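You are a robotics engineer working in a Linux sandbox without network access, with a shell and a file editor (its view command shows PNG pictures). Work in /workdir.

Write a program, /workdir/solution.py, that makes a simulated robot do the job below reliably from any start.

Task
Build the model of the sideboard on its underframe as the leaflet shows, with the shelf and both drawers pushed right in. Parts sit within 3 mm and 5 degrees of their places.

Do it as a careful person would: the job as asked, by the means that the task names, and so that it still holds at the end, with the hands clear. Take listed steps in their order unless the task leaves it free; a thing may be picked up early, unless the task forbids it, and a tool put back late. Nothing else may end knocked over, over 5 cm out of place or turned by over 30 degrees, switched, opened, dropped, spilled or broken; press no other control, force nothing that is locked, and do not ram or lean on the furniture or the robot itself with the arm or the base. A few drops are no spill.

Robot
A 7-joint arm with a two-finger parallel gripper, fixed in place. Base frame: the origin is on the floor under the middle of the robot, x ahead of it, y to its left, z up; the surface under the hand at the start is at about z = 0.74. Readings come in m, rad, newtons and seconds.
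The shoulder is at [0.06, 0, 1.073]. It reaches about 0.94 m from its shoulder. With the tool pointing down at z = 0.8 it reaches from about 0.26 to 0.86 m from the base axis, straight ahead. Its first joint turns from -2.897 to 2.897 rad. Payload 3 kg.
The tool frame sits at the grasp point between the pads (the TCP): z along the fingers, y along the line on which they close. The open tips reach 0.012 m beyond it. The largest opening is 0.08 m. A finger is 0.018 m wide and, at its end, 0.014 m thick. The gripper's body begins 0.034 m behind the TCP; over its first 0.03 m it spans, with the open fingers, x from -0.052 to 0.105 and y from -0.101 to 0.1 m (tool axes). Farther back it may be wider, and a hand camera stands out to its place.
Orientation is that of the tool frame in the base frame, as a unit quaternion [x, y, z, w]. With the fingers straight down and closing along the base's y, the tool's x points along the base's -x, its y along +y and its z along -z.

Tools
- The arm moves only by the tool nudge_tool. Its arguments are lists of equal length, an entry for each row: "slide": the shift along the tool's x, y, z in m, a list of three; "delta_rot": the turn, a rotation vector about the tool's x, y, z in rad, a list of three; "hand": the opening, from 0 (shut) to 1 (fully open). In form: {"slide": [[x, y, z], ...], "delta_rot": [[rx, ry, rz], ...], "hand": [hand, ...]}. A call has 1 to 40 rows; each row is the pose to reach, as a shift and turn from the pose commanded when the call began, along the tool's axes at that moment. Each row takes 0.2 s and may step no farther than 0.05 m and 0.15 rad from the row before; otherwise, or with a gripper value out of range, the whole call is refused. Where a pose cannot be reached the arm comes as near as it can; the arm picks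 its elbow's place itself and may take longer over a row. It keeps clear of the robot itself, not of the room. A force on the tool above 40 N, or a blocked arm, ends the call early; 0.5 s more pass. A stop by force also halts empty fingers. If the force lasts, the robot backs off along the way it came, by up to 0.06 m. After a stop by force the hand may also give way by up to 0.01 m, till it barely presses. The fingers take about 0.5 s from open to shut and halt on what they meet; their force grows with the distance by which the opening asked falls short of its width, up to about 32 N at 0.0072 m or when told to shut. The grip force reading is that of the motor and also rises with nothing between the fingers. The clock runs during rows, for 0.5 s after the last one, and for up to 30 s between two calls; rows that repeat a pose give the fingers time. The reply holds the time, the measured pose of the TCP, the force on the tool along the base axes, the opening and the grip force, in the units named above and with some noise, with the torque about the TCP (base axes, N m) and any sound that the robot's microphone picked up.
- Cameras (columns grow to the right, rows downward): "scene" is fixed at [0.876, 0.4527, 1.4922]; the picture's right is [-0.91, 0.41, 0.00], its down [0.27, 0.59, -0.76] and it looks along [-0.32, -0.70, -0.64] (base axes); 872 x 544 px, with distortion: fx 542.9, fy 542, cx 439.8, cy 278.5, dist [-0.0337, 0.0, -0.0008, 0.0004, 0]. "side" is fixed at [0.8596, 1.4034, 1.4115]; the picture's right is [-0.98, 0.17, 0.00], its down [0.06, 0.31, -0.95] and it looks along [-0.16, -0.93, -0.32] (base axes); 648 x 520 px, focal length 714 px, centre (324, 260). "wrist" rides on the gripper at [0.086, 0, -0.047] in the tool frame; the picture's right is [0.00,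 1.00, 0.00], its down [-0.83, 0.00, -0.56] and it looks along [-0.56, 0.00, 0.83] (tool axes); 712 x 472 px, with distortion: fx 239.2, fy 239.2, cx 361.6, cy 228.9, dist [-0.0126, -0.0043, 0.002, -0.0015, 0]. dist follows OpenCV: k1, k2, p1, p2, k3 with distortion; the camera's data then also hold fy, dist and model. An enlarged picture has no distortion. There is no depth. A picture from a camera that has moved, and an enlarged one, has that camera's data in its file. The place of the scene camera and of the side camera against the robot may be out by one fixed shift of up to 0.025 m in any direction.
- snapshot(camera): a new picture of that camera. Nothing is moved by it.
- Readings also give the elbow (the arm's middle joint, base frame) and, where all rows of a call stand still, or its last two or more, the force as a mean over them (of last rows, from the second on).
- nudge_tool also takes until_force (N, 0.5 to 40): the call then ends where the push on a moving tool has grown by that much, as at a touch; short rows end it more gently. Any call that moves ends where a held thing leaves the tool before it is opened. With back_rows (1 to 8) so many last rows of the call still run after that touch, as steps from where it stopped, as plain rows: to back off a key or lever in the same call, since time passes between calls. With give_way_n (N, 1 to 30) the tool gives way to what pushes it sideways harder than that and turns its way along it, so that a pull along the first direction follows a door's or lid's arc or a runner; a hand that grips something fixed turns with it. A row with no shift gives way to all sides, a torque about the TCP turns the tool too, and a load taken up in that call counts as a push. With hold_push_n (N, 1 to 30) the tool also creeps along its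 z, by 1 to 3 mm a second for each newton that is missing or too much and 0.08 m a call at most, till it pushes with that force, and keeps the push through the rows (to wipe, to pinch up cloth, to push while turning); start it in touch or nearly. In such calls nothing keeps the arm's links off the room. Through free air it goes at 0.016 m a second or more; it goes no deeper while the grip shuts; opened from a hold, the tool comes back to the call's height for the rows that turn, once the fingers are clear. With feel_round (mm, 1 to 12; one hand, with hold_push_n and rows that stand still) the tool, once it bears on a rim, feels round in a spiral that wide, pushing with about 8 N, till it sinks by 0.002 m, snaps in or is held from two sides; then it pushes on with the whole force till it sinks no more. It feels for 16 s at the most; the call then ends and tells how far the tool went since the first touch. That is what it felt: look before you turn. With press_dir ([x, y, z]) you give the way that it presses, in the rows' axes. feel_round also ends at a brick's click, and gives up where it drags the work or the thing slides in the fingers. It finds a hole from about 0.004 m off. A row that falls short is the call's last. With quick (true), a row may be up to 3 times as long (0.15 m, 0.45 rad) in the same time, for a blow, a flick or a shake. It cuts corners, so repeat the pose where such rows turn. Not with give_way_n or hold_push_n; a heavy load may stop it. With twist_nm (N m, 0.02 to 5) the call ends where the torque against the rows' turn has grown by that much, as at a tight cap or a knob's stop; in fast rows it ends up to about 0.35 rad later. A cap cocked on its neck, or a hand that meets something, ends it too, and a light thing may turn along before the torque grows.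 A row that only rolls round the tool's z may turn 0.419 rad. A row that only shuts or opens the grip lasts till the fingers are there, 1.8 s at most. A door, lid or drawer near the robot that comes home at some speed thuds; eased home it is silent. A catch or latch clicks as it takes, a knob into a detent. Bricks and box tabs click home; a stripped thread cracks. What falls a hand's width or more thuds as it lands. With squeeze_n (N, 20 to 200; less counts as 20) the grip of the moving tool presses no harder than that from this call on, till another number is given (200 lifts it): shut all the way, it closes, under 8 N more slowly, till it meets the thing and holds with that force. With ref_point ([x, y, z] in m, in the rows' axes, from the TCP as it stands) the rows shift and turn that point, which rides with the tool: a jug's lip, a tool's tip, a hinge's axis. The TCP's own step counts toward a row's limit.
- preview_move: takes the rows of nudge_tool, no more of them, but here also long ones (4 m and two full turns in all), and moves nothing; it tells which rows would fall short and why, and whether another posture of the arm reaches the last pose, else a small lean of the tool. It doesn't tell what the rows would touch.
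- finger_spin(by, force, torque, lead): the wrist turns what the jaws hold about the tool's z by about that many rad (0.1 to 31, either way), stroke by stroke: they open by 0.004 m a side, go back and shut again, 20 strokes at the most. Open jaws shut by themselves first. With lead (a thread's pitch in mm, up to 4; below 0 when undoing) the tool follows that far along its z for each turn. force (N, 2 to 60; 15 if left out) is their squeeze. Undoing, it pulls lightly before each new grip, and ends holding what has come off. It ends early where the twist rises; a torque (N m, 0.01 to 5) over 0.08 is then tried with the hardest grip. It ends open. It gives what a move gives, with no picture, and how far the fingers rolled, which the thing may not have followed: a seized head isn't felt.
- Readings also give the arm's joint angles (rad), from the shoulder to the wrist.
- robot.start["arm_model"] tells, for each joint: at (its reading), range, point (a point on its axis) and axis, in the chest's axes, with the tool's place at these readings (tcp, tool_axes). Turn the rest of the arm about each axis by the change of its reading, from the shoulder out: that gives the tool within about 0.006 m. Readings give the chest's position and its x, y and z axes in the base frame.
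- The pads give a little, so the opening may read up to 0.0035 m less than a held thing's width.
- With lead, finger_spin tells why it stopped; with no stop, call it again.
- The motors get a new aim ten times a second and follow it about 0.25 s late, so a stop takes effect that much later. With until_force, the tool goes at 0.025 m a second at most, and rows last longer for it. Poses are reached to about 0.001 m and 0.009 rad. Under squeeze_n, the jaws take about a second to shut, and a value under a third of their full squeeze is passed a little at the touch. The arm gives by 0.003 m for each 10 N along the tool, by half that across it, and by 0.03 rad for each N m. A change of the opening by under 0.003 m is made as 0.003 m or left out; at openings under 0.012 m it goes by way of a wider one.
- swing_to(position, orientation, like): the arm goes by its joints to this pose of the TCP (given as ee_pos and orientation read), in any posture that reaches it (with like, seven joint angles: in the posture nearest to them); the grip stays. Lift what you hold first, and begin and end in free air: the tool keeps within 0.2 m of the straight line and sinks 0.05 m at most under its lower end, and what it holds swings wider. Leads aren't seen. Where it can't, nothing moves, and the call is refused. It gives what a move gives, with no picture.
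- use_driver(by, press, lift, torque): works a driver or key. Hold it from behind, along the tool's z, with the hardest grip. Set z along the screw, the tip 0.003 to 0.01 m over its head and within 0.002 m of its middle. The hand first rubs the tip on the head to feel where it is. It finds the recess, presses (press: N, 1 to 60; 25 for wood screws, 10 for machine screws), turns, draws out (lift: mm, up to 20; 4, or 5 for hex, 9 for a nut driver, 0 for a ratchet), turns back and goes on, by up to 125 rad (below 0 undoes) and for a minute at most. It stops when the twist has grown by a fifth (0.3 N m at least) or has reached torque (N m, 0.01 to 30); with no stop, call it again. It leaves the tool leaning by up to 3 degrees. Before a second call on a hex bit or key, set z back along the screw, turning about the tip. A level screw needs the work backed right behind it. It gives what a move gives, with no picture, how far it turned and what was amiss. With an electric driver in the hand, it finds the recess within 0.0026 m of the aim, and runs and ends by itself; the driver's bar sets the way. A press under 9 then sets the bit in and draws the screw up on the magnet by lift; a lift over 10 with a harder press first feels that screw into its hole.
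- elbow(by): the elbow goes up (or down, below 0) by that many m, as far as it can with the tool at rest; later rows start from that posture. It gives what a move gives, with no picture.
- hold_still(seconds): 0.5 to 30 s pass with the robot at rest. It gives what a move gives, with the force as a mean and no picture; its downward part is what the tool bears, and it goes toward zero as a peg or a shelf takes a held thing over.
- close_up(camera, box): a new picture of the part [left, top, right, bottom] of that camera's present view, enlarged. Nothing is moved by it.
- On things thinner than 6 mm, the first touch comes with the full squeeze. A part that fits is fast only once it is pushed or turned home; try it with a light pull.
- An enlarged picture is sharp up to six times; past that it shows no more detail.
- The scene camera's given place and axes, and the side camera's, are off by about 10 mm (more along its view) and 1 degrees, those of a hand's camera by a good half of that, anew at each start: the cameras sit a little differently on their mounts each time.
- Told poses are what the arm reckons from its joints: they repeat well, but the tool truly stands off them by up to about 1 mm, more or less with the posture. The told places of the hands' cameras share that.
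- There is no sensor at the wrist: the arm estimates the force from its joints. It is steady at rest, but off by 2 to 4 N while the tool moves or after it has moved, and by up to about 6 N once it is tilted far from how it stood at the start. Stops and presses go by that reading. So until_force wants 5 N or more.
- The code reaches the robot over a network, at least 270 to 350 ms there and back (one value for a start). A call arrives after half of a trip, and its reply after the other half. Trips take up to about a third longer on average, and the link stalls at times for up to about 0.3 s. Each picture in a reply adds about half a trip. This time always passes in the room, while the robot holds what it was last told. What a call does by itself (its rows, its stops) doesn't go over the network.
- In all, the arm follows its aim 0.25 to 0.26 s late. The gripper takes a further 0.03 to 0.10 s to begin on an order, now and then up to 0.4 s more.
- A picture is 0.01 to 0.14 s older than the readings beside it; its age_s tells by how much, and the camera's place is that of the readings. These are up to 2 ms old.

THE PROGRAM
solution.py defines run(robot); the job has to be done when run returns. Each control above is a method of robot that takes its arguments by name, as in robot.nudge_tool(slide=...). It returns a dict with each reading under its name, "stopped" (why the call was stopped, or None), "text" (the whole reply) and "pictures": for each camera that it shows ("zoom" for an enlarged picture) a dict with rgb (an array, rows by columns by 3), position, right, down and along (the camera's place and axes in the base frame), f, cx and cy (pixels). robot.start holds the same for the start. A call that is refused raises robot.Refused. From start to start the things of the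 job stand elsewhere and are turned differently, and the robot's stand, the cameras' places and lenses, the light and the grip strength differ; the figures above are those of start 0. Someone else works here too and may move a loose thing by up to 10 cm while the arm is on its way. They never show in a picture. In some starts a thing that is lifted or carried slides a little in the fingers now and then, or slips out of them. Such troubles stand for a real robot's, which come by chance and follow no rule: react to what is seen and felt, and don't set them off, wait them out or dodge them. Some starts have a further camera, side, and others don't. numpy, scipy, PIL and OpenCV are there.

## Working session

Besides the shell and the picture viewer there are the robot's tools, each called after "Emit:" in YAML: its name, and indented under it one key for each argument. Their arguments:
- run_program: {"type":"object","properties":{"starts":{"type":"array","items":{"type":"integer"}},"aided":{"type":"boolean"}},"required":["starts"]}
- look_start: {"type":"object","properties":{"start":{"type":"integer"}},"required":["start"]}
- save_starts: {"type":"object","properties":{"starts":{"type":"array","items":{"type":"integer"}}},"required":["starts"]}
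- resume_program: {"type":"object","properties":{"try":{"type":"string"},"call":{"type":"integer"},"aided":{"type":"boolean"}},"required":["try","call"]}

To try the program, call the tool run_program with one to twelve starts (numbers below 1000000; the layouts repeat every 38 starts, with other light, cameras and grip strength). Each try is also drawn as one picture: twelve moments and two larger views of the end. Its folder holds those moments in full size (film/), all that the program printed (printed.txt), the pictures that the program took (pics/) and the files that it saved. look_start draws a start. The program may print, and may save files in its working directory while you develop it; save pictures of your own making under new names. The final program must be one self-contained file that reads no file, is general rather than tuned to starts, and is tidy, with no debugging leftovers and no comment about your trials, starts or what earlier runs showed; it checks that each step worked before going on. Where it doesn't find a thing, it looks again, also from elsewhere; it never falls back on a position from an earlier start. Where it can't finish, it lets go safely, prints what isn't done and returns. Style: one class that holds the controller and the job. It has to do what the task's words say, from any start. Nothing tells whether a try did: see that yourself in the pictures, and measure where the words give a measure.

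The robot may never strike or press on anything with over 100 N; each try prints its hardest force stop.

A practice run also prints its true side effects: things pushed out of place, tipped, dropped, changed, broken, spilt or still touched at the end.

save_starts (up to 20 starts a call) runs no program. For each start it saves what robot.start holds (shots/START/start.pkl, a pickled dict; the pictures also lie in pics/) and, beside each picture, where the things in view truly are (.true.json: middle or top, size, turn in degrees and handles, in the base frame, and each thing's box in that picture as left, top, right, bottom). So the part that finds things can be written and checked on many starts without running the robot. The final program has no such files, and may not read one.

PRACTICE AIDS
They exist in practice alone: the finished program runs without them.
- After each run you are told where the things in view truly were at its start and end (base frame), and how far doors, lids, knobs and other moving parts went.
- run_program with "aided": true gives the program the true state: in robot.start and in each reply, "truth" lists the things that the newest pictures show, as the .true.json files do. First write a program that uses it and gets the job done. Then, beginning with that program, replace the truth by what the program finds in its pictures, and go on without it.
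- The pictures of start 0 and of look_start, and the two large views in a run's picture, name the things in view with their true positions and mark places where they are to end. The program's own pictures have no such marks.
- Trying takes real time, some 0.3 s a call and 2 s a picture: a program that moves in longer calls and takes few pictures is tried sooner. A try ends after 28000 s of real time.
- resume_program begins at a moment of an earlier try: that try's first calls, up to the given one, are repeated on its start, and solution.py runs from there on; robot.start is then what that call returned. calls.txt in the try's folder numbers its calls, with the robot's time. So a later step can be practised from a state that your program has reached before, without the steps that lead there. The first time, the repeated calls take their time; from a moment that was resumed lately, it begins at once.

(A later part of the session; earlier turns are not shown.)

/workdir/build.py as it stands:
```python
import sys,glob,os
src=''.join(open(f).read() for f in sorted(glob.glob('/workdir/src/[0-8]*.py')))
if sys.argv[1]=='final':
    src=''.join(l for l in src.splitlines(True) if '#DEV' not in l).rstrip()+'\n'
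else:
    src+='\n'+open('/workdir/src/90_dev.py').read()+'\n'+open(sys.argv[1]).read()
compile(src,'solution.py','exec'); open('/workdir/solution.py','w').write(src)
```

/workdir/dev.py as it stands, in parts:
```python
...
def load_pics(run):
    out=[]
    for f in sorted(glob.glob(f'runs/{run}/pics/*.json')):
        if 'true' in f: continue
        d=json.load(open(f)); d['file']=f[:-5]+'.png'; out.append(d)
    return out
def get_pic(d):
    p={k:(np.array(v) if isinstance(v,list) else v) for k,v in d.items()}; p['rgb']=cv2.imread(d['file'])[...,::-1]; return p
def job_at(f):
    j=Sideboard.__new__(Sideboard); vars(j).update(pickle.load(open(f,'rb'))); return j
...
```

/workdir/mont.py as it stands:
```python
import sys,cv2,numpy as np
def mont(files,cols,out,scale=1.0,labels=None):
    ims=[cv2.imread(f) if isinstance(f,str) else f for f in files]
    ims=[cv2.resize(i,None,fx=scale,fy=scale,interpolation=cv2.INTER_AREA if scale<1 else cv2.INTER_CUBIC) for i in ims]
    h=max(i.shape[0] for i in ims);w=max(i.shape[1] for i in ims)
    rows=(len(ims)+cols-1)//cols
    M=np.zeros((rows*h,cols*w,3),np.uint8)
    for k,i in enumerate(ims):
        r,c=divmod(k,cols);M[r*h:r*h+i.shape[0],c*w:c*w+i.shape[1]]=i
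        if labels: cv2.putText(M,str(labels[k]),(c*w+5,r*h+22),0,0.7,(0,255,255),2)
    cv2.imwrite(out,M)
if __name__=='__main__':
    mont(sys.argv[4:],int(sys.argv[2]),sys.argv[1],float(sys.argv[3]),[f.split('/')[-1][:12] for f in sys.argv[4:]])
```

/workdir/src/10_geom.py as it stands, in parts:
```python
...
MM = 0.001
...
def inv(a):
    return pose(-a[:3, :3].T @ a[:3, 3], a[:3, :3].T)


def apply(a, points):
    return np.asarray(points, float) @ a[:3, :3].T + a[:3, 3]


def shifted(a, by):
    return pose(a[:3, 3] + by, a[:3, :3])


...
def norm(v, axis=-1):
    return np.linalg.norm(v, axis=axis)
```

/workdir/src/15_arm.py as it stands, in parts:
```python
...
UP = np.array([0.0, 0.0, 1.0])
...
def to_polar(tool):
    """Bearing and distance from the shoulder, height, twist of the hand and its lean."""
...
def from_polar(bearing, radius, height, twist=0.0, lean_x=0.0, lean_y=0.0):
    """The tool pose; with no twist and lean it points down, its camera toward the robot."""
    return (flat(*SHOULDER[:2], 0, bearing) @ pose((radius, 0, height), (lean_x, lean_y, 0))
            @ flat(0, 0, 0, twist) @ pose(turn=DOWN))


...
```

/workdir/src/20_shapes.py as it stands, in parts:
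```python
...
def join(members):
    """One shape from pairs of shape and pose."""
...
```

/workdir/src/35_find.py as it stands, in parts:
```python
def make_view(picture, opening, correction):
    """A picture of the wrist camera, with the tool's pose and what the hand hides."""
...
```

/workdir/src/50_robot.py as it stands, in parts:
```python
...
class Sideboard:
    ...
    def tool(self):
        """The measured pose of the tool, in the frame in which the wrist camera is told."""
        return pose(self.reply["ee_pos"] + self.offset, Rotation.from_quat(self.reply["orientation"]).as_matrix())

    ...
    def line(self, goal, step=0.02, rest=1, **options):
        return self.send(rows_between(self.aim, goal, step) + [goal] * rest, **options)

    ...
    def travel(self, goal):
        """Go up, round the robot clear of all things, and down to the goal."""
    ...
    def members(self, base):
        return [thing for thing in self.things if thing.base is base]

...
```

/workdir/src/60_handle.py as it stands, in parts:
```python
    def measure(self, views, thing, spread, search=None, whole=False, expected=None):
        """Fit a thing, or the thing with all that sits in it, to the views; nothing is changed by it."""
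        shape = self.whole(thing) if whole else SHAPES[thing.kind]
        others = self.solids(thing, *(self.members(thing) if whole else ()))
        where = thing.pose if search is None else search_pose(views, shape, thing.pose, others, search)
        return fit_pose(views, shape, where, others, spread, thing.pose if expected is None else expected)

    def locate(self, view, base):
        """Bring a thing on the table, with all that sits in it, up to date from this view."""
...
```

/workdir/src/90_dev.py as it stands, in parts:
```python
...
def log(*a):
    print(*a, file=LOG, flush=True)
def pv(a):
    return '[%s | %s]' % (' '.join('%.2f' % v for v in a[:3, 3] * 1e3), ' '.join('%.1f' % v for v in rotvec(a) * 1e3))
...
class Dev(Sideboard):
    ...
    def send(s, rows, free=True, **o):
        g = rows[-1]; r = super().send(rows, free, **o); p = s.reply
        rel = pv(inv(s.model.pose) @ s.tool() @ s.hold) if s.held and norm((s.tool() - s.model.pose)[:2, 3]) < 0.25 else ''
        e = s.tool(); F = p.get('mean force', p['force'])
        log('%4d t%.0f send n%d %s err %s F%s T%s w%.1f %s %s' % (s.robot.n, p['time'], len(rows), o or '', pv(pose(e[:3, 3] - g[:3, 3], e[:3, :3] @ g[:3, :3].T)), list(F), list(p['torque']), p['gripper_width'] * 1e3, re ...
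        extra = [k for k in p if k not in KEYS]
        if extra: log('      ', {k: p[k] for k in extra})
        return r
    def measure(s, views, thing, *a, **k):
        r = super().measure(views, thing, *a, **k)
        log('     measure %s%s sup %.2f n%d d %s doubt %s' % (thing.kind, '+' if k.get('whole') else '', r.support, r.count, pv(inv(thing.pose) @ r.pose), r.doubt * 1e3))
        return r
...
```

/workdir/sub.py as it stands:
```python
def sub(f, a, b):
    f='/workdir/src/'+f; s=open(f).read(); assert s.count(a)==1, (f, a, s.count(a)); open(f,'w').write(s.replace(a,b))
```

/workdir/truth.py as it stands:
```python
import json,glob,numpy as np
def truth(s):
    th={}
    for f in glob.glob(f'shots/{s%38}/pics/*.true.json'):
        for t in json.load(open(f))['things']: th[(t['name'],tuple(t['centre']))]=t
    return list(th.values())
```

```bash
cd /workdir && cat > brief.sh <<'EOF'
#!/bin/bash
# brief.sh runs/019_start0 [from-step]
grep -E "STEP|TAP|LEFT|SITS|MOUNT|MISS|END|SLID|WAY| way|LOST|CYCLE|NOTE" $1/log.txt | cut -c1-130 | sed -e 's/^ *//; s/ *polar \[.*\]//' | paste -sd'~' | sed -e 's/~STEP/\nSTEP/g; s/~CYCLE/\nCYCLE/g' | sed -E 's/TAP [a-z ]*rim/T/g; s/ at 0.0 0.0 left//g; s/MOUNT [a-z ]*effort/e/g; s/SITS [a-z ]*off/off/g; s/\.0 / /g' | tail -n +$((${2:-0}+1)) | cut -c1-${3:-500}
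EOF
chmod +x brief.sh; ./brief.sh runs/019_start0 0 900; ./brief.sh runs/019_start2 7; ./brief.sh runs/019_start1; tail -32 runs/019_start6/log.txt | head -22 | cut -c1-150
```

```text
STEP 0 back bottom board~e 0.05~T 8 -3.0~LEFT 0.7~off 0.1 sup 0.92
STEP 1 front bottom board~e 0.07~T 8 -3.0~LEFT -0.1~off 1.8 sup 0.92
STEP 2 grooved upright~e 0.50~T 10.5 -2.9~LEFT 0.2~off 0.4 sup 0.83
STEP 3 grooved upright~e 0.50~T 10.5 -3.1~LEFT 0.2~off 0.4 sup 0.82
STEP 4 upright~e 0.50~T 10.5 -2.7~LEFT 0.2~off 0.3 sup 0.76
STEP 5 upright~e 2.59~T 22 -3.6~LEFT -0.1~e 0.04~T 10.5 -2.6~LEFT -0.3~off 0.8 sup 0.78
STEP 6 upright~e 4.99~T 22 -2.6~LEFT 0.3~e 0.04~T 10.5 -2.9~LEFT 0.6~off 0.8 sup 0.78
STEP 7 back panel~e 0.12~T 92 -2.6~T 6 -3.0~LEFT 0.4~off 0.9 sup 0.98
STEP 8 back panel~e 0.13~T 92 -3.2~T 6 -2.9~LEFT 0.0~off 0.8 sup 0.95
STEP 9 back panel~e 0.13~T 92 -2.4~T 6 -2.7~LEFT 0.4~off 0.6 sup 0.99
STEP 10 back panel~e 0.05~T 92 -3.2~T 6 -3.4~LEFT -0.1~off 0.3 sup 0.82
STEP 11 door~e 0.13~T 92 -2.6~T 6 -3.0~LEFT 0.5~off 0.4 sup 0.95
STEP 12 door~e 0.04~T 92 -2.8~T 6 -3.1~LEFT 0.3~off 3.9 sup 0.96~e 0.09~T 92 -2.7~T 6 -2.8~LEFT 0.4~off 0.7 sup 0.88
STEP 13 back top board~e 0.03~T 10.5 -3.0~LEFT 0.5~off 0.7 sup 0.88
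STEP 14 front top board~e 0.02~T 10.5 -2.4~LEFT 1.7~T 10.5 -2.5~LEFT 0.7~off 0.9 sup 0.82
STEP 15 shelf~e 0.09~SLIDE at 0 0.3 shove 0.2 held 0.1~way 33.0~WAY [1.51 -35.71 -0.61 | 2.8 -15.4 8.5]~WAY [0.05 0.26 -0.14 | 0.6 -1 -0.4]
STEP 16 lower drawer~e 10.42~e 0.03~SLIDE at 0 0.3 shove 0.4 held 0.2~way 54.0~WAY [0.01 -55.22 0.37 | -8.3 -3.2 -7.0]~WAY [0.07 -7.07 0.55 | -2.9 3 4.2]~WAY [0.98 0.66 0.32 | -8.8 -1.9 15.9]~WAY [0.65 6.48 -0.36 | 0.3 -3.9 8.8]~END real 1719
STEP 7 back panel~e 0.12~T 92 -2.9~T 6 -3.5~LEFT 0.1~off 10.1 sup 0.56~e 0.07~T 92 -3.2~T 6 -3.0~LEFT 0.3~off 0.6 sup 0.96
STEP 8 back panel~e 0.12~T 92 -2.4~T 6 -3.2~LEFT 0.7~off 0.5 sup 0.97
STEP 9 back panel~e 1.18~T 92 -2.9~T 6 -3.0~LEFT 0.4~off 11.5 sup 0.96~e 0.08~T 92 -3.0~T 6 -2.5~LEFT 0.3~off 0.3 sup 0.98
STEP 10 back panel~e 3.90~T 22 -2.6~LEFT 0.4~e 0.12~T 92 -2.9~T 6 -3.4~LEFT 0.1~off 0.3 sup 0.99
STEP 11 door~e 0.14~T 92 -3.0~T 6 -2.7~LEFT 0.1~off 0.3 sup 0.96
STEP 12 door~e 0.06~T 92 -2.8~T 6 -2.6~LEFT 0.6~off 6.5 sup 0.76~e 0.09~e 0.09~e 0.09~e 0.09~e 0.09~e 0.09~e 0.09~END real 1253
CYCLE 0 grooved upright~SLID True~T 22 -2.9~LEFT 0.2
CYCLE 1 door~SLID False~T 22 -3.0~LEFT 0.5
CYCLE 2 grooved upright~SLID False~T 22 -2.8~LEFT 0.5
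CYCLE 3 door~SLID False~T 22 -2.6~LEFT 0.5
CYCLE 4 grooved upright~SLID False~T 22 -3.0~LEFT 0.3
CYCLE 5 door~SLID False~T 22 -2.9~LEFT 0.3
CYCLE 6 grooved upright~SLID False~T 22 -2.7~LEFT 0.5
CYCLE 7 door~SLID True~T 22 -2.7~LEFT 1.9~T 22 -2.5~LEFT 2.2~T 22 -2.5~LEFT 1.9~END real 529
       {'out of reach, approached as far as the arm can': 'row 2 (row 2: joint 1 at its end (1 is at the shoulder); short by 0.009 m and 0.0 rad)'}
  41 look f239 off [-0.15 0.08 -0.09 | 0.5 1.5 0.8]
  42 t112 send n16  err [336.51 268.52 -58.39 | -10.4 2.8 1306.6] F[-0.4, -0.9, -1.3] T[0.08, 0.03, -0.01] w13.6  MISS
       {'out of reach, approached as far as the arm can': 'row 2 (row 2: joint 1 at its end (1 is at the shoulder); short by 0.029 m and 0.0 rad)'}
  43 look f239 off [0.04 -0.05 -0.07 | 0.3 1.8 0.0]
  44 t114 send n17  err [215.91 224.01 -38.59 | -10.2 4.6 1626.1] F[-0.5, -0.3, 0.5] T[0.03, -0.04, 0.02] w13.6  MISS
       {'out of reach, approached as far as the arm can': 'row 1 (row 1: joint 1 at its end (1 is at the shoulder); short by 0.01 m and 0.0 rad)'}
  45 look f239 off [0.01 0.06 0.04 | 0.4 1.8 0.2]
  46 t115 send n17  err [467.72 183.12 -18.99 | -16.1 -2.3 981.6] F[-0.4, -0.1, 0.1] T[0.01, 0.0, 0.05] w13.6  MISS
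       {'out of reach, approached as far as the arm can': 'row 2 (row 2: joint 1 at its end (1 is at the shoulder); short by 0.019 m and 0.0 rad)'}
  47 look f239 off [0.30 -0.04 -0.00 | -0.4 0.4 -0.3]
  48 t117 send n23  err [705.65 275.01 -4.16 | -16.7 -8.1 328.8] F[-0.2, -0.7, -1.1] T[0.02, -0.04, -0.05] w13.6  MISS
       {'out of reach, approached as far as the arm can': 'row 1 (row 1: joint 1 at its end (1 is at the shoulder); short by 0.005 m and 0.0 rad)'}
  49 look f239 off [-0.15 -0.14 0.37 | -0.9 2.5 -0.1]
Traceback (most recent call last):
  File "solution.py", line 1359, in run
    main(job)
    ~~~~^^^^^
  File "solution.py", line 1383, in main
    if k in (1,6): return probe(s)
                          ~~~~~^^^
  File "solution.py", line 1373, in probe
```

```bash
cd /workdir && awk '/STEP 16/,/END/' runs/019_start0/log.txt | cut -c1-190 | tail -52; ls runs/019_start0/pics | tail -36 | grep png | tr '\n' ' '
```

```text
 422 t828 send n6  err [-0.13 -0.13 -0.59 | -0.1 -0.2 -0.1] F[3.0, 0.7, 0.2] T[-0.26, 0.11, -0.16] w69.4  
 423 look f239 off [0.14 0.22 0.05 | -0.8 0.2 -1.7]
     kept 0.77 [-0.35 0.29 -0.55 | -0.7 9.1 0.7]
     hold sup 0.77 n210 d(tool) [-0.35 0.29 -0.55 | -0.7 9.1 0.7] doubt [0.09 0.1  0.05 0.96 0.6  1.31]
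 424 t836 send n23  err [-0.29 -0.49 -0.10 | -0.1 -4.7 1.9] F[1.7, 0.3, 1.3] T[-0.02, 0.01, -0.28] w69.4 [39.40 -104.53 47.02 | 3.6 3.0 1.9] 
 425 look f239 off [-0.22 -0.03 -0.21 | 0.2 -0.7 -2.0]
     kept 0.71 [0.04 0.06 0.21 | 1.5 2.0 0.4]
     hold sup 0.71 n219 d(tool) [0.04 0.06 0.21 | 1.5 2.0 0.4] doubt [0.09 0.09 0.05 0.97 0.62 1.28]
     measure underframe sup 0.67 n474 d [-0.10 -1.18 -0.03 | 1.6 -1.1 0.0] doubt [0.08 0.15 0.09 1.54 0.54 1.16]
 426 t838 send n2  err [0.46 0.56 0.45 | 0.9 0.7 1.1] F[2.6, -0.2, 0.8] T[-0.17, 0.13, -0.29] w69.4 [38.23 -91.80 47.71 | -1.2 0.2 1.1] 
 427 look f239 off [0.28 0.14 -0.07 | -0.9 -2.0 -1.5]
     kept 0.68 [-0.05 0.01 0.02 | 1.0 0.2 0.5]
     hold sup 0.68 n219 d(tool) [-0.05 0.01 0.02 | 1.0 0.2 0.5] doubt [0.09 0.09 0.05 0.99 0.62 1.28]
     measure underframe sup 0.75 n530 d [0.02 -0.04 -0.37 | 1.7 0.6 1.2] doubt [0.07 0.12 0.08 1.49 0.5  0.95]
 428 t840 send n2  err [0.52 -0.18 -0.35 | 1.0 3.2 -0.8] F[1.1, -0.8, 0.8] T[0.0, -0.08, -0.22] w69.4 [38.87 -87.34 46.85 | -3.1 -1.3 -0.8] 
 429 t842 send n5  err [0.31 -0.32 0.51 | 1.0 3.2 -0.8] F[0.4, 0.2, 1.7] T[-0.11, 0.02, -0.21] w69.4 [39.11 -80.41 47.71 | -3.1 -1.3 -0.8] 
 430 look f239 off [-0.02 0.06 0.29 | -1.4 -1.9 -1.6]
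     kept 0.74 [0.03 -0.00 0.06 | -1.9 0.3 1.5]
     hold sup 0.74 n219 d(tool) [0.03 -0.00 0.06 | -1.9 0.3 1.5] doubt [0.09 0.08 0.05 0.96 0.6  1.27]
     measure underframe+ sup 0.74 n562 d [-0.13 1.06 0.34 | 13.5 -0.4 0.0] doubt [0.06 0.14 0.1  2.26 0.47 0.82]
     SLIDE at 0.0 0.3 shove 0.4 held 0.2
     way 54.0
 432 t846 send n7 {'until_force': 10} err [0.23 0.13 -0.17 | 2.8 2.1 -2.0] F[0.8, 0.0, 2.2] T[-0.14, 0.04, -0.1] w69.4 [38.79 -57.88 47.02 | -3.4 0.8 -2.0] 
 433 t848 send n1  err [0.23 0.13 -0.07 | 2.8 2.1 -2.0] F[0.79, 0.1, 2.64] T[-0.16, 0.03, -0.08] w80.1 [38.79 -57.88 47.12 | -3.4 0.8 -2.0] 
 434 t849 send n4  err [0.28 0.19 -0.16 | 2.8 2.1 -2.0] F[2.0, -0.3, 1.8] T[0.04, -0.07, -0.25] w80.1  
 435 t853 send n4  err [0.08 -0.38 0.03 | -0.8 0.7 -1.1] F[0.9, -1.1, 2.6] T[0.07, -0.06, -0.14] w0.0  
 436 look f239 off [-0.41 0.04 0.13 | -1.0 -0.8 -2.0]
     measure underframe sup 0.71 n1180 d [-0.10 0.86 0.75 | -1.4 0.9 1.1] doubt [0.05 0.11 0.05 1.07 0.31 0.63]
     measure drawer sup 0.21 n174 d [0.04 -1.08 0.50 | -4.9 -4.0 -5.0] doubt [0.25 0.53 0.32 7.52 5.77 6.4 ]
     WAY [0.01 -55.22 0.37 | -8.3 -3.2 -7.0]
 437 t856 send n3  err [0.74 0.01 0.41 | -2.4 0.2 -2.3] F[0.8, -1.1, 2.7] T[0.13, -0.05, -0.15] w0.0  
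 438 t861 send n24 {'until_force': 12} err [-1.02 0.27 1.45 | -1.7 2.0 -2.4] F[-1.2, 2.2, 5.2] T[-0.07, -0.04, -0.26] w0.0  
 440 t863 send n4  err [0.26 0.25 0.31 | -2.4 0.2 -2.3] F[1.7, -1.0, 1.5] T[0.1, -0.07, -0.21] w0.0  
 441 look f239 off [-0.24 0.10 0.15 | -1.4 -0.8 -2.3]
     measure underframe sup 0.38 n1148 d [1.68 2.66 -0.02 | 0.5 7.6 -22.1] doubt [0.07 0.14 0.06 1.34 0.4  0.86]
     measure drawer sup 0.31 n136 d [0.22 -6.77 0.45 | -2.9 3.0 4.2] doubt [0.29 0.58 0.26 6.43 4.66 7.6 ]
     WAY [0.07 -7.07 0.55 | -2.9 3.0 4.2]
 442 t866 send n3  err [0.43 0.27 -0.07 | -2.4 0.2 -2.3] F[1.9, 0.3, 2.1] T[-0.11, 0.01, -0.22] w0.0  
 443 t868 send n8 {'until_force': 12} err [0.21 0.12 0.06 | -2.4 0.2 -2.3] F[1.8, -0.4, 3.6] T[-0.08, 0.13, -0.11] w0.0  
 445 t870 send n4  err [-0.05 0.45 -0.09 | -2.4 0.2 -2.3] F[1.7, -1.2, 1.6] T[0.05, -0.15, -0.07] w0.0  
 446 look f239 off [-0.46 0.09 0.04 | -1.5 -0.8 -2.2]
     measure underframe sup 0.39 n1170 d [0.65 5.06 0.47 | -0.9 3.2 -10.7] doubt [0.08 0.14 0.06 1.32 0.42 0.88]
     measure drawer sup 0.31 n127 d [0.94 1.69 0.42 | -8.8 -1.9 15.9] doubt [0.31 0.72 0.32 7.8  5.14 8.19]
     WAY [0.98 0.66 0.32 | -8.8 -1.9 15.9]
 447 t872 send n3  err [0.21 -0.53 -0.00 | -2.4 0.2 -2.3] F[2.1, -1.0, 4.4] T[0.19, 0.11, -0.08] w0.0  
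 448 t874 send n6 {'until_force': 12} err [0.15 -0.04 0.35 | -2.4 0.2 -2.3] F[0.1, -2.6, 2.5] T[0.26, -0.11, -0.03] w0.0  
 450 t877 send n4  err [0.25 -0.36 0.11 | -2.4 0.2 -2.3] F[2.3, -1.0, 1.5] T[0.11, -0.05, -0.15] w0.0  
 451 look f239 off [-0.09 0.08 0.06 | -1.3 -0.8 -2.2]
     measure underframe sup 0.37 n1164 d [0.21 4.89 0.26 | -2.2 3.6 -14.2] doubt [0.08 0.14 0.06 1.35 0.42 0.89]
     measure drawer sup 0.29 n124 d [0.50 6.81 -0.20 | 0.3 -3.9 8.8] doubt [0.31 0.76 0.32 7.97 5.17 8.13]
     WAY [0.65 6.48 -0.36 | 0.3 -3.9 8.8]
END real 1719
450_wrist.png 453_wrist.png 458_wrist.png 460_wrist.png 465_wrist.png 470_wrist.png 472_wrist.png 475_wrist.png 478_wrist.png 479_zoom.png 484_wrist.png 487_zoom.png 489_wrist.png 492_zoom.png 494_wrist.png 497_zoom.png 499_wrist.png 500_zoom.png 
```

```bash
cd /workdir && R=runs/019_start0; python3 mont.py v/a.png 2 0.95 $R/fit0430.jpg $R/pics/479_zoom.png $R/fit0436.jpg $R/pics/487_zoom.png $R/pics/489_wrist.png $R/pics/500_zoom.png
```

```text
(no output)
```

View /workdir/v/a.png

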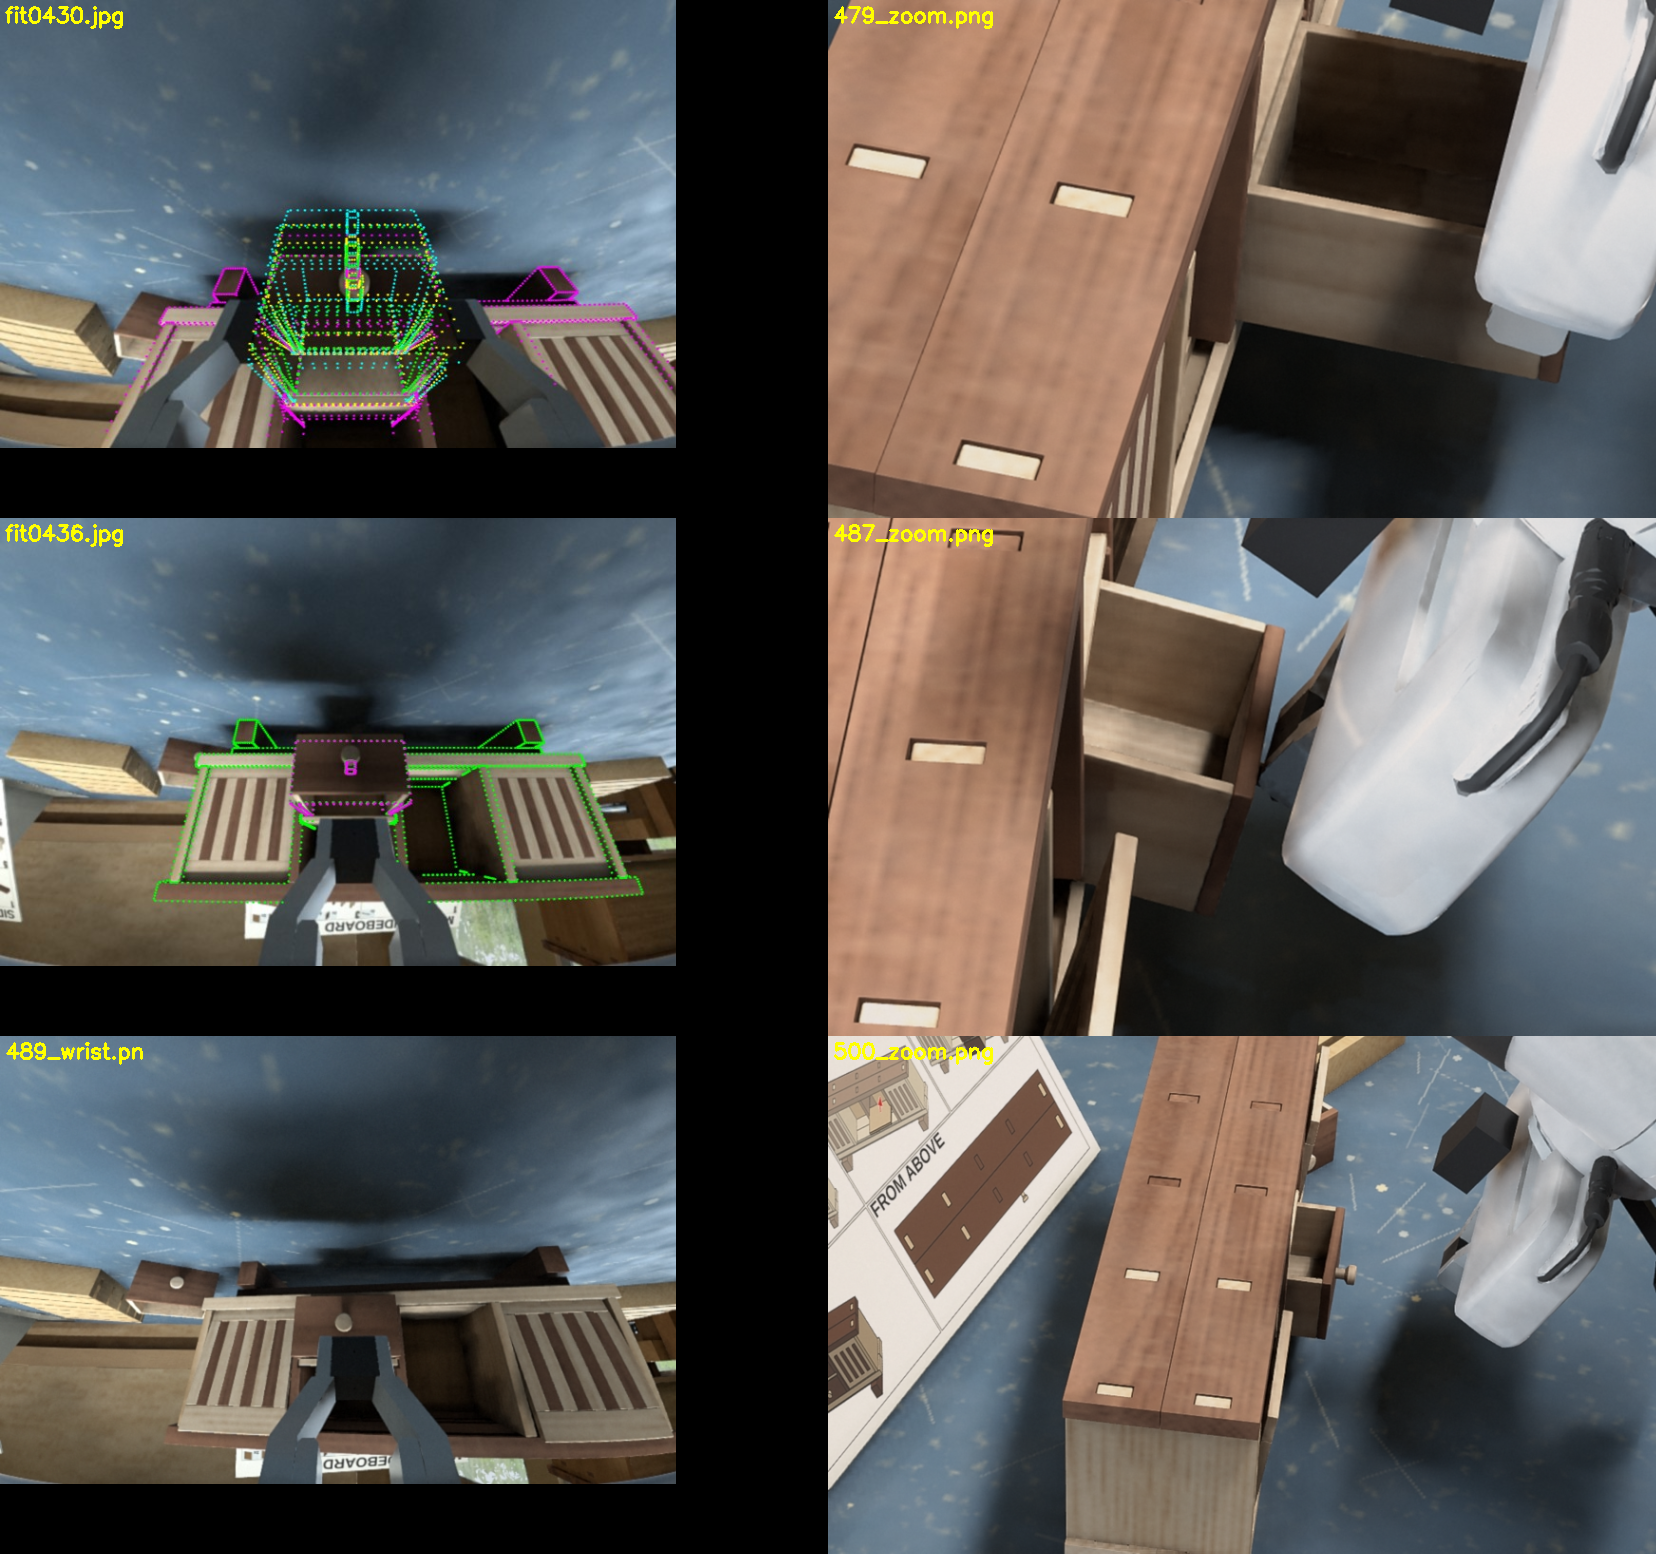

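```bash
cd /workdir && for s in 0 2; do grep -B14 -E "SITS (wide|narrow|door)" runs/019_start$s/log.txt | grep -E "until_force': 8|send n1 |SITS|measure (wide|narrow|door)" | sed -E 's/ +/ /g; s/\{.until_force.: 8\}//; s/err \[[^]]*\]//; s/doubt.*//' | cut -c1-150; done; awk '/STEP 12/,/END/' runs/019_start2/log.txt | cut -c1-190 | sed -n 32,50p; grep -n -m3 -B3 "MISS" runs/019_start6/log.txt | cut -c1-220
```

```text
 199 t404 send n3   F[3.0, -1.1, 1.3] T[0.04, 0.2, -0.01] w4.4 [-120.01 38.64 41.60 | 1.5 -1.2 -1571.0] 
 200 t406 send n1  F[3.05, -0.98, 1.52] T[0.03, 0.19, -0.02] w14.5 [-119.95 38.78 41.70 | 3.6 -0.4 -1571.0] 
 measure wide panel sup 0.98 n82 d [-0.44 0.44 -0.36 | -1.3 1.4 5.1] 
 SITS wide panel off 0.9 sup 0.98
 221 t449 send n3   F[2.3, -0.2, 3.9] T[0.02, 0.27, -0.02] w4.4 [-38.79 38.56 41.14 | 4.0 -5.1 -1565.7] 
 222 t450 send n1  F[1.51, -0.14, 3.09] T[-0.06, 0.16, 0.03] w14.5 [-39.48 38.32 41.15 | -5.4 0.9 -1565.7] 
 measure narrow panel sup 0.95 n76 d [0.70 0.17 0.00 | -0.7 -6.1 2.3] 
 SITS narrow panel off 0.8 sup 0.95
 243 t493 send n3   F[1.7, 0.2, 1.5] T[-0.12, 0.15, -0.1] w4.4 [39.11 38.46 41.53 | -2.7 4.5 -1573.7] 
 244 t494 send n1  F[2.36, -0.29, 1.98] T[-0.04, 0.14, -0.04] w14.5 [39.59 38.70 41.53 | 5.9 0.6 -1573.7] 
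 measure narrow panel sup 0.99 n76 d [0.09 0.33 0.11 | -2.2 -2.7 -1.8] 
 SITS narrow panel off 0.6 sup 0.99
 264 t533 send n3   F[4.1, 0.9, 2.0] T[-0.14, 0.28, -0.12] w4.4 [121.21 38.59 41.14 | 0.3 -2.5 1573.1] 
 265 t535 send n1  F[4.04, 0.85, 2.19] T[-0.14, 0.26, -0.11] w14.5 [121.21 38.59 41.14 | 0.3 -2.5 1573.1] 
 measure wide panel sup 0.82 n82 d [0.04 -0.06 0.19 | 0.1 -1.9 1.9] 
 SITS wide panel off 0.3 sup 0.82
 284 t572 send n3   F[1.3, 1.2, 2.9] T[-0.26, -0.05, -0.02] w4.4 [-120.65 -38.80 41.66 | 0.8 2.8 1568.2] 
 285 t573 send n1  F[1.26, 1.23, 3.13] T[-0.26, -0.05, -0.02] w14.5 [-120.65 -38.80 41.66 | 0.8 2.8 1568.2] 
 measure door sup 0.95 n83 d [0.15 -0.09 0.15 | -0.4 2.6 0.2] 
 SITS door off 0.4 sup 0.95
 305 t612 send n3   F[3.6, 0.4, 2.8] T[-0.09, 0.24, -0.18] w4.4 [120.12 -38.69 41.50 | 3.4 -0.1 1574.4] 
 306 t613 send n1  F[3.76, 0.25, 2.55] T[-0.07, 0.13, -0.17] w14.5 [120.54 -38.40 41.50 | 0.8 -5.9 1574.4] 
 measure door sup 0.96 n84 d [-0.01 0.03 0.03 | 0.5 -40.3 1.4] 
 SITS door off 3.9 sup 0.96
 325 t644 send n3   F[4.7, 0.9, 2.1] T[-0.28, 0.4, -0.06] w4.4 [120.34 -38.63 41.54 | 5.6 -1.7 1567.7] 
 326 t646 send n1  F[3.63, 2.02, 2.58] T[-0.39, 0.09, 0.0] w14.5 [120.48 -39.19 41.54 | -0.1 0.9 1572.1] 
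 measure door sup 0.88 n82 d [-0.28 0.31 0.30 | -2.1 1.5 -2.7] 
 SITS door off 0.7 sup 0.88
 179 t365 send n3   F[-3.1, 0.4, -0.9] T[-0.11, -0.28, 0.08] w4.6 [-120.07 38.93 41.27 | -1.6 4.5 -1569.8] 
 180 t366 send n1  F[-3.22, 0.4, -1.26] T[-0.11, -0.3, 0.08] w14.6 [-120.07 38.93 41.27 | -1.6 4.5 -1569.8] 
 measure wide panel sup 0.56 n96 d [-0.03 -0.58 1.07 | 1.7 -105.0 3.1] 
 SITS wide panel off 10.1 sup 0.56
 199 t396 send n3   F[-3.1, -1.3, 1.0] T[0.13, -0.24, 0.19] w4.6 [-120.38 38.78 41.61 | 0.9 1.8 -1570.7] 
 200 t398 send n1  F[-3.09, -1.29, 0.75] T[0.1, -0.22, 0.19] w14.6 [-120.38 38.78 41.61 | 0.9 1.8 -1570.7] 
 measure wide panel sup 0.96 n51 d [-0.04 0.20 -0.33 | -0.9 -2.6 -4.8] 
 SITS wide panel off 0.6 sup 0.96
 219 t436 send n3   F[-2.8, -0.3, 0.7] T[0.11, -0.14, 0.2] w4.6 [-38.53 38.63 41.92 | 3.2 0.1 -1572.6] 
 220 t437 send n1  F[-2.93, -0.39, 0.83] T[0.11, -0.14, 0.21] w14.6 [-38.53 38.63 42.02 | 3.2 0.1 -1572.6] 
 measure narrow panel sup 0.97 n47 d [-0.03 0.21 -0.23 | -1.4 -2.1 -2.2] 
 SITS narrow panel off 0.5 sup 0.97
 239 t477 send n3   F[-3.8, -0.9, -0.3] T[0.08, -0.28, 0.25] w4.6 [38.50 38.70 41.58 | 2.5 -1.4 -1571.5] 
 240 t478 send n1  F[-3.86, -1.03, -0.31] T[0.08, -0.28, 0.26] w14.6 [38.50 38.70 41.68 | 2.5 -1.4 -1571.5] 
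 measure narrow panel sup 0.96 n94 d [0.08 -0.35 0.48 | -1.0 -122.6 -1.5] 
 SITS narrow panel off 11.5 sup 0.96
 259 t509 send n3   F[-2.7, -0.2, 0.2] T[0.03, -0.09, 0.26] w4.6 [39.02 38.72 41.55 | -4.5 -3.0 -1570.7] 
 260 t510 send n1  F[-2.3, -0.55, 0.32] T[0.03, -0.15, 0.25] w14.6 [39.02 38.72 41.55 | -4.5 -3.0 -1570.7] 
 measure narrow panel sup 0.98 n46 d [-0.02 0.03 0.12 | -0.4 -1.5 -2.2] 
 SITS narrow panel off 0.3 sup 0.98
 299 t585 send n3   F[-1.7, 0.2, -1.4] T[0.15, -0.08, 0.24] w4.6 [120.24 39.11 41.26 | 3.8 0.3 1573.1] 
 300 t586 send n1  F[-1.79, 0.26, -1.22] T[0.13, -0.11, 0.24] w14.6 [120.33 38.80 41.16 | 1.2 2.0 1573.1] 
 measure wide panel sup 0.99 n51 d [0.03 -0.08 0.01 | 0.8 2.5 0.9] 
 SITS wide panel off 0.3 sup 0.99
 319 t620 send n3   F[-3.1, 0.0, -1.6] T[0.1, -0.17, 0.12] w4.6 [-121.16 -38.89 41.29 | 0.6 2.4 1572.6] 
 320 t621 send n1  F[-3.24, 0.01, -1.41] T[0.09, -0.14, 0.13] w14.6 [-121.16 -38.89 41.29 | 0.6 2.4 1572.6] 
 measure door sup 0.96 n50 d [-0.00 0.07 0.22 | -0.2 -0.3 -1.3] 
 SITS door off 0.3 sup 0.96
 339 t656 send n3   F[-0.6, -0.7, -0.6] T[0.14, -0.02, 0.25] w4.6 [120.90 -38.38 41.84 | -2.3 2.3 1574.8] 
 340 t657 send n1  F[-1.82, -0.83, -0.13] T[0.23, -0.2, 0.14] w14.6 [120.89 -38.38 41.94 | -2.3 2.3 1565.9] 
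 measure door sup 0.76 n87 d [-0.31 -0.66 -0.32 | 3.9 -62.5 4.5] 
 SITS door off 6.5 sup 0.76
 342 look f239 off [-0.41 0.09 0.18 | 1.4 -0.7 -0.5]
     measure underframe sup 0.83 n839 d [-0.36 -0.04 0.03 | 2.4 1.8 0.5] doubt [0.11 0.15 0.09 1.09 0.66 0.64]
     measure door sup 0.76 n87 d [-0.31 -0.66 -0.32 | 3.9 -62.5 4.5] doubt [0.26 0.53 0.62 4.05 3.21 3.12]
     SITS door off 6.5 sup 0.76
MOUNT door effort 0.09 polar [-0.06  0.5   0.86  1.2  -0.02 -0.06]
 343 t661 send n3  err [-0.31 -0.28 0.29 | 2.6 1.6 -2.3] F[-2.2, -0.5, -0.7] T[0.12, -0.17, 0.04] w14.6  
 344 look f498 off [-0.17 -0.19 0.02 | -0.7 -0.8 -0.3]
     measure underframe sup 0.76 n912 d [0.02 0.01 0.31 | 0.9 -0.1 -0.6] doubt [0.07 0.06 0.05 0.53 0.41 0.27]
     measure door sup 0.64 n91 d [0.40 -0.21 0.01 | 0.3 -5.0 0.7] doubt [0.12 0.29 0.19 1.91 1.44 1.61]
 345 t663 send n3  err [0.02 0.03 0.27 | -0.8 1.1 -2.5] F[-2.1, 0.5, -0.4] T[-0.08, -0.07, 0.1] w14.6  
 346 t665 send n10 {'until_force': 9} err [0.62 -0.17 28.31 | -0.8 1.1 -2.5] F[-2.8, 0.7, 2.6] T[-0.1, -0.07, -0.01] w14.6  stopped in row 4: the force on the tool changed by as much as was 
       {'stopped in row 4': "the force on the tool changed by as much as was asked; the commanded pose now lies on the row's line, as far along as the tool got"}
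 347 t666 send n4  err [-1.10 0.30 -0.60 | 0.0 0.0 0.0] F[-1.6, -1.2, -2.3] T[0.16, -0.03, -0.23] w14.6  
MOUNT door effort 0.09 polar [-0.06  0.5   0.86  1.2  -0.02 -0.07]
 348 t668 send n3  err [-0.08 -0.17 -0.59 | -0.8 1.1 -2.5] F[-3.1, -0.9, -0.8] T[0.14, -0.18, 0.18] w14.6  
 349 look f496 off [-0.31 -0.07 -0.32 | -0.3 -0.1 -0.3]
     measure underframe sup 0.64 n912 d [-0.26 -0.05 -0.05 | -2.9 0.8 0.9] doubt [0.07 0.07 0.06 0.54 0.42 0.29]
     measure door sup 0.58 n90 d [0.35 0.05 0.02 | 0.3 -4.5 -3.0] doubt [0.13 0.28 0.19 1.89 1.51 1.75]
 350 t670 send n3  err [0.18 -0.14 -0.57 | -1.3 3.1 -0.5] F[-1.6, 1.2, -1.0] T[-0.22, 0.0, 0.18] w14.6  
31-  26 look f239 off [-0.02 -0.37 -0.00 | -1.3 1.0 0.8]
32-     kept 0.72 [-0.09 0.34 0.09 | 4.4 0.9 3.1]
33-     hold sup 0.72 n227 d(tool) [-0.09 0.34 0.09 | 4.4 0.9 3.1] doubt [0.08 0.05 0.05 0.76 1.08 1.11]
34:  27 t88 send n22  err [-11.01 14.02 29.86 | -3.0 -2.0 -0.8] F[0.3, -0.3, -0.4] T[-0.07, -0.09, 0.02] w6.4 [-7.94 -15.56 126.40 | 1.9 -3.2 980.4] MISS
--
53-  36 t104 send n1  err [0.13 0.20 0.58 | -1.2 0.9 -8.4] F[0.04, 0.62, -0.53] T[-0.09, 0.08, 0.07] w16.5  
54-  37 t106 send n6  err [-0.17 0.30 -0.42 | -1.2 0.9 -8.4] F[-0.6, -2.1, -0.6] T[0.28, -0.06, 0.02] w16.5  
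55-CYCLE 1 door
56:  38 t109 send n25  err [487.63 279.61 2.30 | -3.4 9.1 2127.5] F[-0.4, -0.4, -0.2] T[0.02, -0.09, 0.0] w13.6  MISS
57-       {'out of reach, approached as far as the arm can': 'row 8 (row 8: joint 1 at its end (1 is at the shoulder); short by 0.013 m and 0.052 rad)'}
58-  39 look f239 off [-0.29 0.02 0.08 | -0.1 -0.5 -1.4]
59-     measure panel rack sup 0.00 n0 d [-4.00 -4.00 0.00 | 0.0 -0.0 -25.0] doubt [  5.    5.    0.3   2.    2.  100. ]
60:  40 t110 send n24  err [572.99 289.61 -87.11 | -10.1 -0.7 631.7] F[0.2, -0.1, -0.2] T[-0.05, -0.01, 0.05] w13.6  MISS
```

```bash
cd /workdir && cat > q.py <<'EOF'
from dev import *
run=sys.argv[1]; cks=sorted(glob.glob(f'runs/{run}/ck*.pkl')); 
pics=[d for d in load_pics(run) if abs(d['position'][2]-1.0)<0.3 and not d['file'].split('/')[-1].startswith('000')]
looks=[int(l.split()[0]) for l in open(f'runs/{run}/log.txt') if ' look f' in l]
print(len(pics),len(looks))
for n,d in zip(looks,pics):
    c=[f for f in cks if int(f[-8:-4])<=n]
    if not c: continue
    j=job_at(c[-1])
    if not 8<=j.done<=14: continue
    v=make_view(get_pic(d),0.0146,j.correction)
    if norm((v.tool-j.model.pose)[:2,3])>0.2: continue
    if not j.locate(v,j.model): continue
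    o=[]
    for p in sorted([p for p in j.members(j.model) if 'panel' in p.kind or p.kind=='door'],key=lambda p:(p.kind=='door',p.seat[0,3])):
        f=j.measure([v],p,np.array((0.5,0.7,1,5,15,6))*MM,np.array((0,0,0,0,130,0))*MM)
        o.append('%5.1f(%.1f,%2d)'%(apply(inv(j.model.pose)@f.pose,[0,0,.094])[1]*1e3-p.seat[1,3]*1e3,f.support,f.count))
    print(n,j.done,*o)
EOF
python3 q.py 019_start2 & python3 q.py 019_start0 > v/o0; wait; cat v/o0
```

```text
83 83
202 8   0.3(1.0,51)
211 8   0.2(0.9,72)
222 9   0.3(0.9,51)   0.2(1.0,47)
231 9   1.7(0.5,64)  -0.2(1.0,66)
242 9   0.2(1.0,43)   0.2(0.9,46)
244 9  -0.7(1.0, 5)   0.2(1.0,45)
249 9   6.5(0.7,32)  12.1(0.6,84)
251 9   1.4(0.5,64)  -0.4(0.9,67)
262 10   0.2(0.9,47)   0.2(0.8,46)   0.2(1.0,46)
291 10   1.8(0.7,60)   2.1(0.5,58)   0.1(1.0,66)
302 11   4.5(0.7,18)   0.0(0.9,47)   0.1(0.9,47)   0.3(1.0,51)
311 11   0.5(0.8,71)   0.1(0.6,88)  12.2(0.0, 0) -12.2(0.0, 0)
322 12   0.5(0.8,70)  -0.2(0.9,77)  12.2(0.0, 0) -12.2(0.0, 0)  -0.0(1.0,50)
331 12   1.0(0.0, 2)   0.2(1.0,25)   0.4(1.0,62)   0.4(0.9,71)  -0.7(0.7,60)
342 12  12.2(0.0, 0)   4.3(0.6,15)  -0.1(0.9,59)   0.4(1.0,70)  -3.7(0.6,18)
344 12  12.2(0.0, 0)   0.3(1.0, 8)   0.2(1.0,57)   0.4(1.0,69)  -3.7(0.8, 6)
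349 12  12.2(0.0, 0)   9.7(0.9,12)  10.4(0.9,61)  11.1(1.0,72)  -3.3(0.8, 6)
354 12  12.2(0.0, 0)   4.1(0.6, 9)  -0.4(1.0,57)   0.0(1.0,69)  -4.6(0.8, 7)
359 12  12.2(0.0, 0)   7.4(0.3,11)   0.9(0.5,57)   0.4(0.5,69)  -5.2(1.0, 6)
364 12  12.2(0.0, 0)   3.3(0.3, 9)   9.9(0.9,61) -10.4(0.8,63)  -4.1(0.8, 6)
369 12  12.2(0.0, 0)  -0.3(0.0, 1)  10.1(0.9,61) -10.4(0.8,63)  -3.4(1.0, 6)
374 12  12.2(0.0, 0)   2.8(0.4, 9)   9.9(0.9,61) -11.2(0.9,63)  -3.8(0.5, 6)
104 104
202 8   0.3(1.0,82)
213 8  -0.3(0.9,73)
224 9   0.1(1.0,65)  -0.1(0.9,76)
235 9 -11.9(0.6,52)  -0.2(0.9,67)
246 10   0.0(0.9,60)  -0.2(1.0,60)   0.2(1.0,76)
256 10  12.2(0.0, 0)  12.2(0.0, 0)   0.0(0.6,93)
267 11  12.2(0.0, 0)  12.2(0.0, 0)   0.2(0.6,75)  -0.1(0.8,82)
276 11   0.3(0.9,71)   0.0(0.5,71)  12.2(0.0, 0) -12.2(0.0, 0)
287 12   0.3(0.9,69)  -0.3(0.9,55)  12.2(0.0, 0) -12.2(0.0, 0)   0.4(1.0,83)
297 12  12.2(0.0, 0)  12.2(0.0, 0)   0.5(0.7,72)   0.1(0.9,71) -12.2(0.0, 0)
308 12  12.2(0.0, 0)  12.2(0.0, 0)  -0.1(1.0,58)   0.2(0.9,69) -12.2(0.0, 0)
310 12  12.2(0.0, 0)  12.2(0.0, 0)   0.3(0.9,56)   0.1(0.9,23) -12.2(0.0, 0)
315 12  12.2(0.0, 0)  12.2(0.0, 0)  -0.1(1.0,54)  -0.2(1.0,67) -12.2(0.0, 0)
317 12  12.2(0.0, 0)  12.2(0.0, 0)   0.2(0.6,70)  -0.1(0.9,71) -12.2(0.0, 0)
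328 13  12.2(0.0, 0)  12.2(0.0, 0)  -0.1(1.0,57)   0.1(0.8,69) -12.2(0.0, 0)  -0.1(0.9,82)
347 14   8.0(0.1,23)  10.1(0.5,52)  10.0(0.5,47) -12.2(0.0, 0)  -0.1(0.9,34)  -0.3(0.9,10)
```

```bash
cd /workdir && python3 - <<'EOF'
from sub import sub
sub('90_dev.py',"""F%s T%s w%.1f %s %s' %""","""F%s q%s w%.1f %s %s' %""")
sub('90_dev.py',"""list(F), list(p['torque']),""","""list(F), ','.join('%.1f' % v for v in p['joint angles']),""")
sub('90_dev.py',"""'+' if k.get('whole') else ''""","""'+' if k.get('whole') or (len(a) > 2 and a[2]) else ''""")
EOF
cat > x/p2.py <<'EOF'
def main(s):
    s.reply=s.robot.start; s.aim=s.tool(); s.aim_doubt=1; log(s.reply['joint angles'], s.reply['elbow'], to_polar(s.aim))
    s.line(shifted(s.aim,UP*0.1))
    s.reply=s.robot.elbow(by=0.3); log('elbow', s.reply['joint angles'], s.reply['elbow'], s.reply['time'], s.reply['text'][-300:])
    s.aim=s.tool(); s.aim_doubt=1
    for b,r,h,tw in ((-0.5,0.45,1.05,0),(-1.5,0.7,1.0,1.5),(-1.0,0.45,0.95,3.6),(-1.0,0.45,0.95,0),(-1.0,0.40,0.85,-2.0),(-0.5,0.7,1.0,0)):
        s.travel(from_polar(b,r,h,tw)); log(s.reply['elbow'])
    G=from_polar(-0.5,0.5,1.05,0)
    for k in range(2):
        s.reply=s.robot.swing_to(position=(G[:3,3]-s.offset).tolist(),orientation=Rotation.from_matrix(G[:3,:3]).as_quat().tolist(),like=[-0.5,0,0,2,0,1,-0.8]); log('swing', s.reply['joint angles'], s.reply['time'], pv(inv(G)@s.tool()), s.reply['text'][-300:])
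EOF
python3 build.py x/p2.py; grep -n "CK" runs/019_start2/log.txt | head -12; sed -n 20,34p runs/019_start6/log.txt | cut -c1-150; grep -A1 "^  27 " runs/019_start6/log.txt
```

```text
21:CK 18 surveyed real 97
58:CK 38 done 1 real 175
93:CK 58 done 2 real 218
125:CK 76 done 3 real 258
157:CK 93 done 4 real 296
189:CK 110 done 5 real 338
221:CK 127 done 6 real 386
279:CK 162 done 7 real 482
349:CK 202 done 8 real 577
385:CK 222 done 9 real 624
455:CK 262 done 10 real 798
520:CK 302 done 11 real 958
     front 0.53
CK 19 surveyed real 100
CYCLE 0 grooved upright
  20 t74 send n16  err [0.43 -0.06 0.05 | 5.3 0.0 2.3] F[-0.3, 0.1, -0.2] T[-0.06, -0.03, 0.05] w16.2  
  21 look f506 off [0.07 0.04 -0.09 | -0.4 -0.8 0.5]
     measure upright rack sup 0.64 n1371 d [-1.35 0.88 0.97 | -2.9 3.0 6.6] doubt [0.03 0.03 0.03 0.37 0.29 0.26]
     measure grooved upright sup 0.61 n290 d [-0.71 -0.10 -0.06 | -2.1 7.3 -2.8] doubt [0.05 0.16 0.17 1.41 0.68 0.98]
  22 t76 send n3  err [-0.01 -0.29 -0.24 | 3.3 -2.2 -1.5] F[-0.9, -0.8, 0.1] T[0.06, -0.16, 0.11] w16.2  
  23 t79 send n13 {'until_force': 9} err [0.39 -0.39 -0.17 | 3.8 -4.2 -1.5] F[-1.2, 0.1, 0.5] T[0.12, -0.07, 0.05] w16.2  
  24 t80 send n1  err [0.35 -0.35 -0.15 | 3.5 -3.8 -1.4] F[-1.12, -0.05, 0.45] T[0.07, -0.13, 0.05] w6.4  
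  25 t82 send n6  err [-0.15 0.15 0.25 | 3.5 -3.8 -1.4] F[-0.3, -0.3, -0.4] T[0.01, 0.04, -0.06] w6.4  
  26 look f239 off [-0.02 -0.37 -0.00 | -1.3 1.0 0.8]
     kept 0.72 [-0.09 0.34 0.09 | 4.4 0.9 3.1]
     hold sup 0.72 n227 d(tool) [-0.09 0.34 0.09 | 4.4 0.9 3.1] doubt [0.08 0.05 0.05 0.76 1.08 1.11]
  27 t88 send n22  err [-11.01 14.02 29.86 | -3.0 -2.0 -0.8] F[0.3, -0.3, -0.4] T[-0.07, -0.09, 0.02] w6.4 [-7.94 -15.56 126.40 | 1.9 -3.2 980.4] MISS
  27 t88 send n22  err [-11.01 14.02 29.86 | -3.0 -2.0 -0.8] F[0.3, -0.3, -0.4] T[-0.07, -0.09, 0.02] w6.4 [-7.94 -15.56 126.40 | 1.9 -3.2 980.4] MISS
       {'out of reach, approached as far as the arm can': 'row 19 (row 19: joint 1 at its end (1 is at the shoulder); short by 0.018 m and 0.0 rad)'}
```

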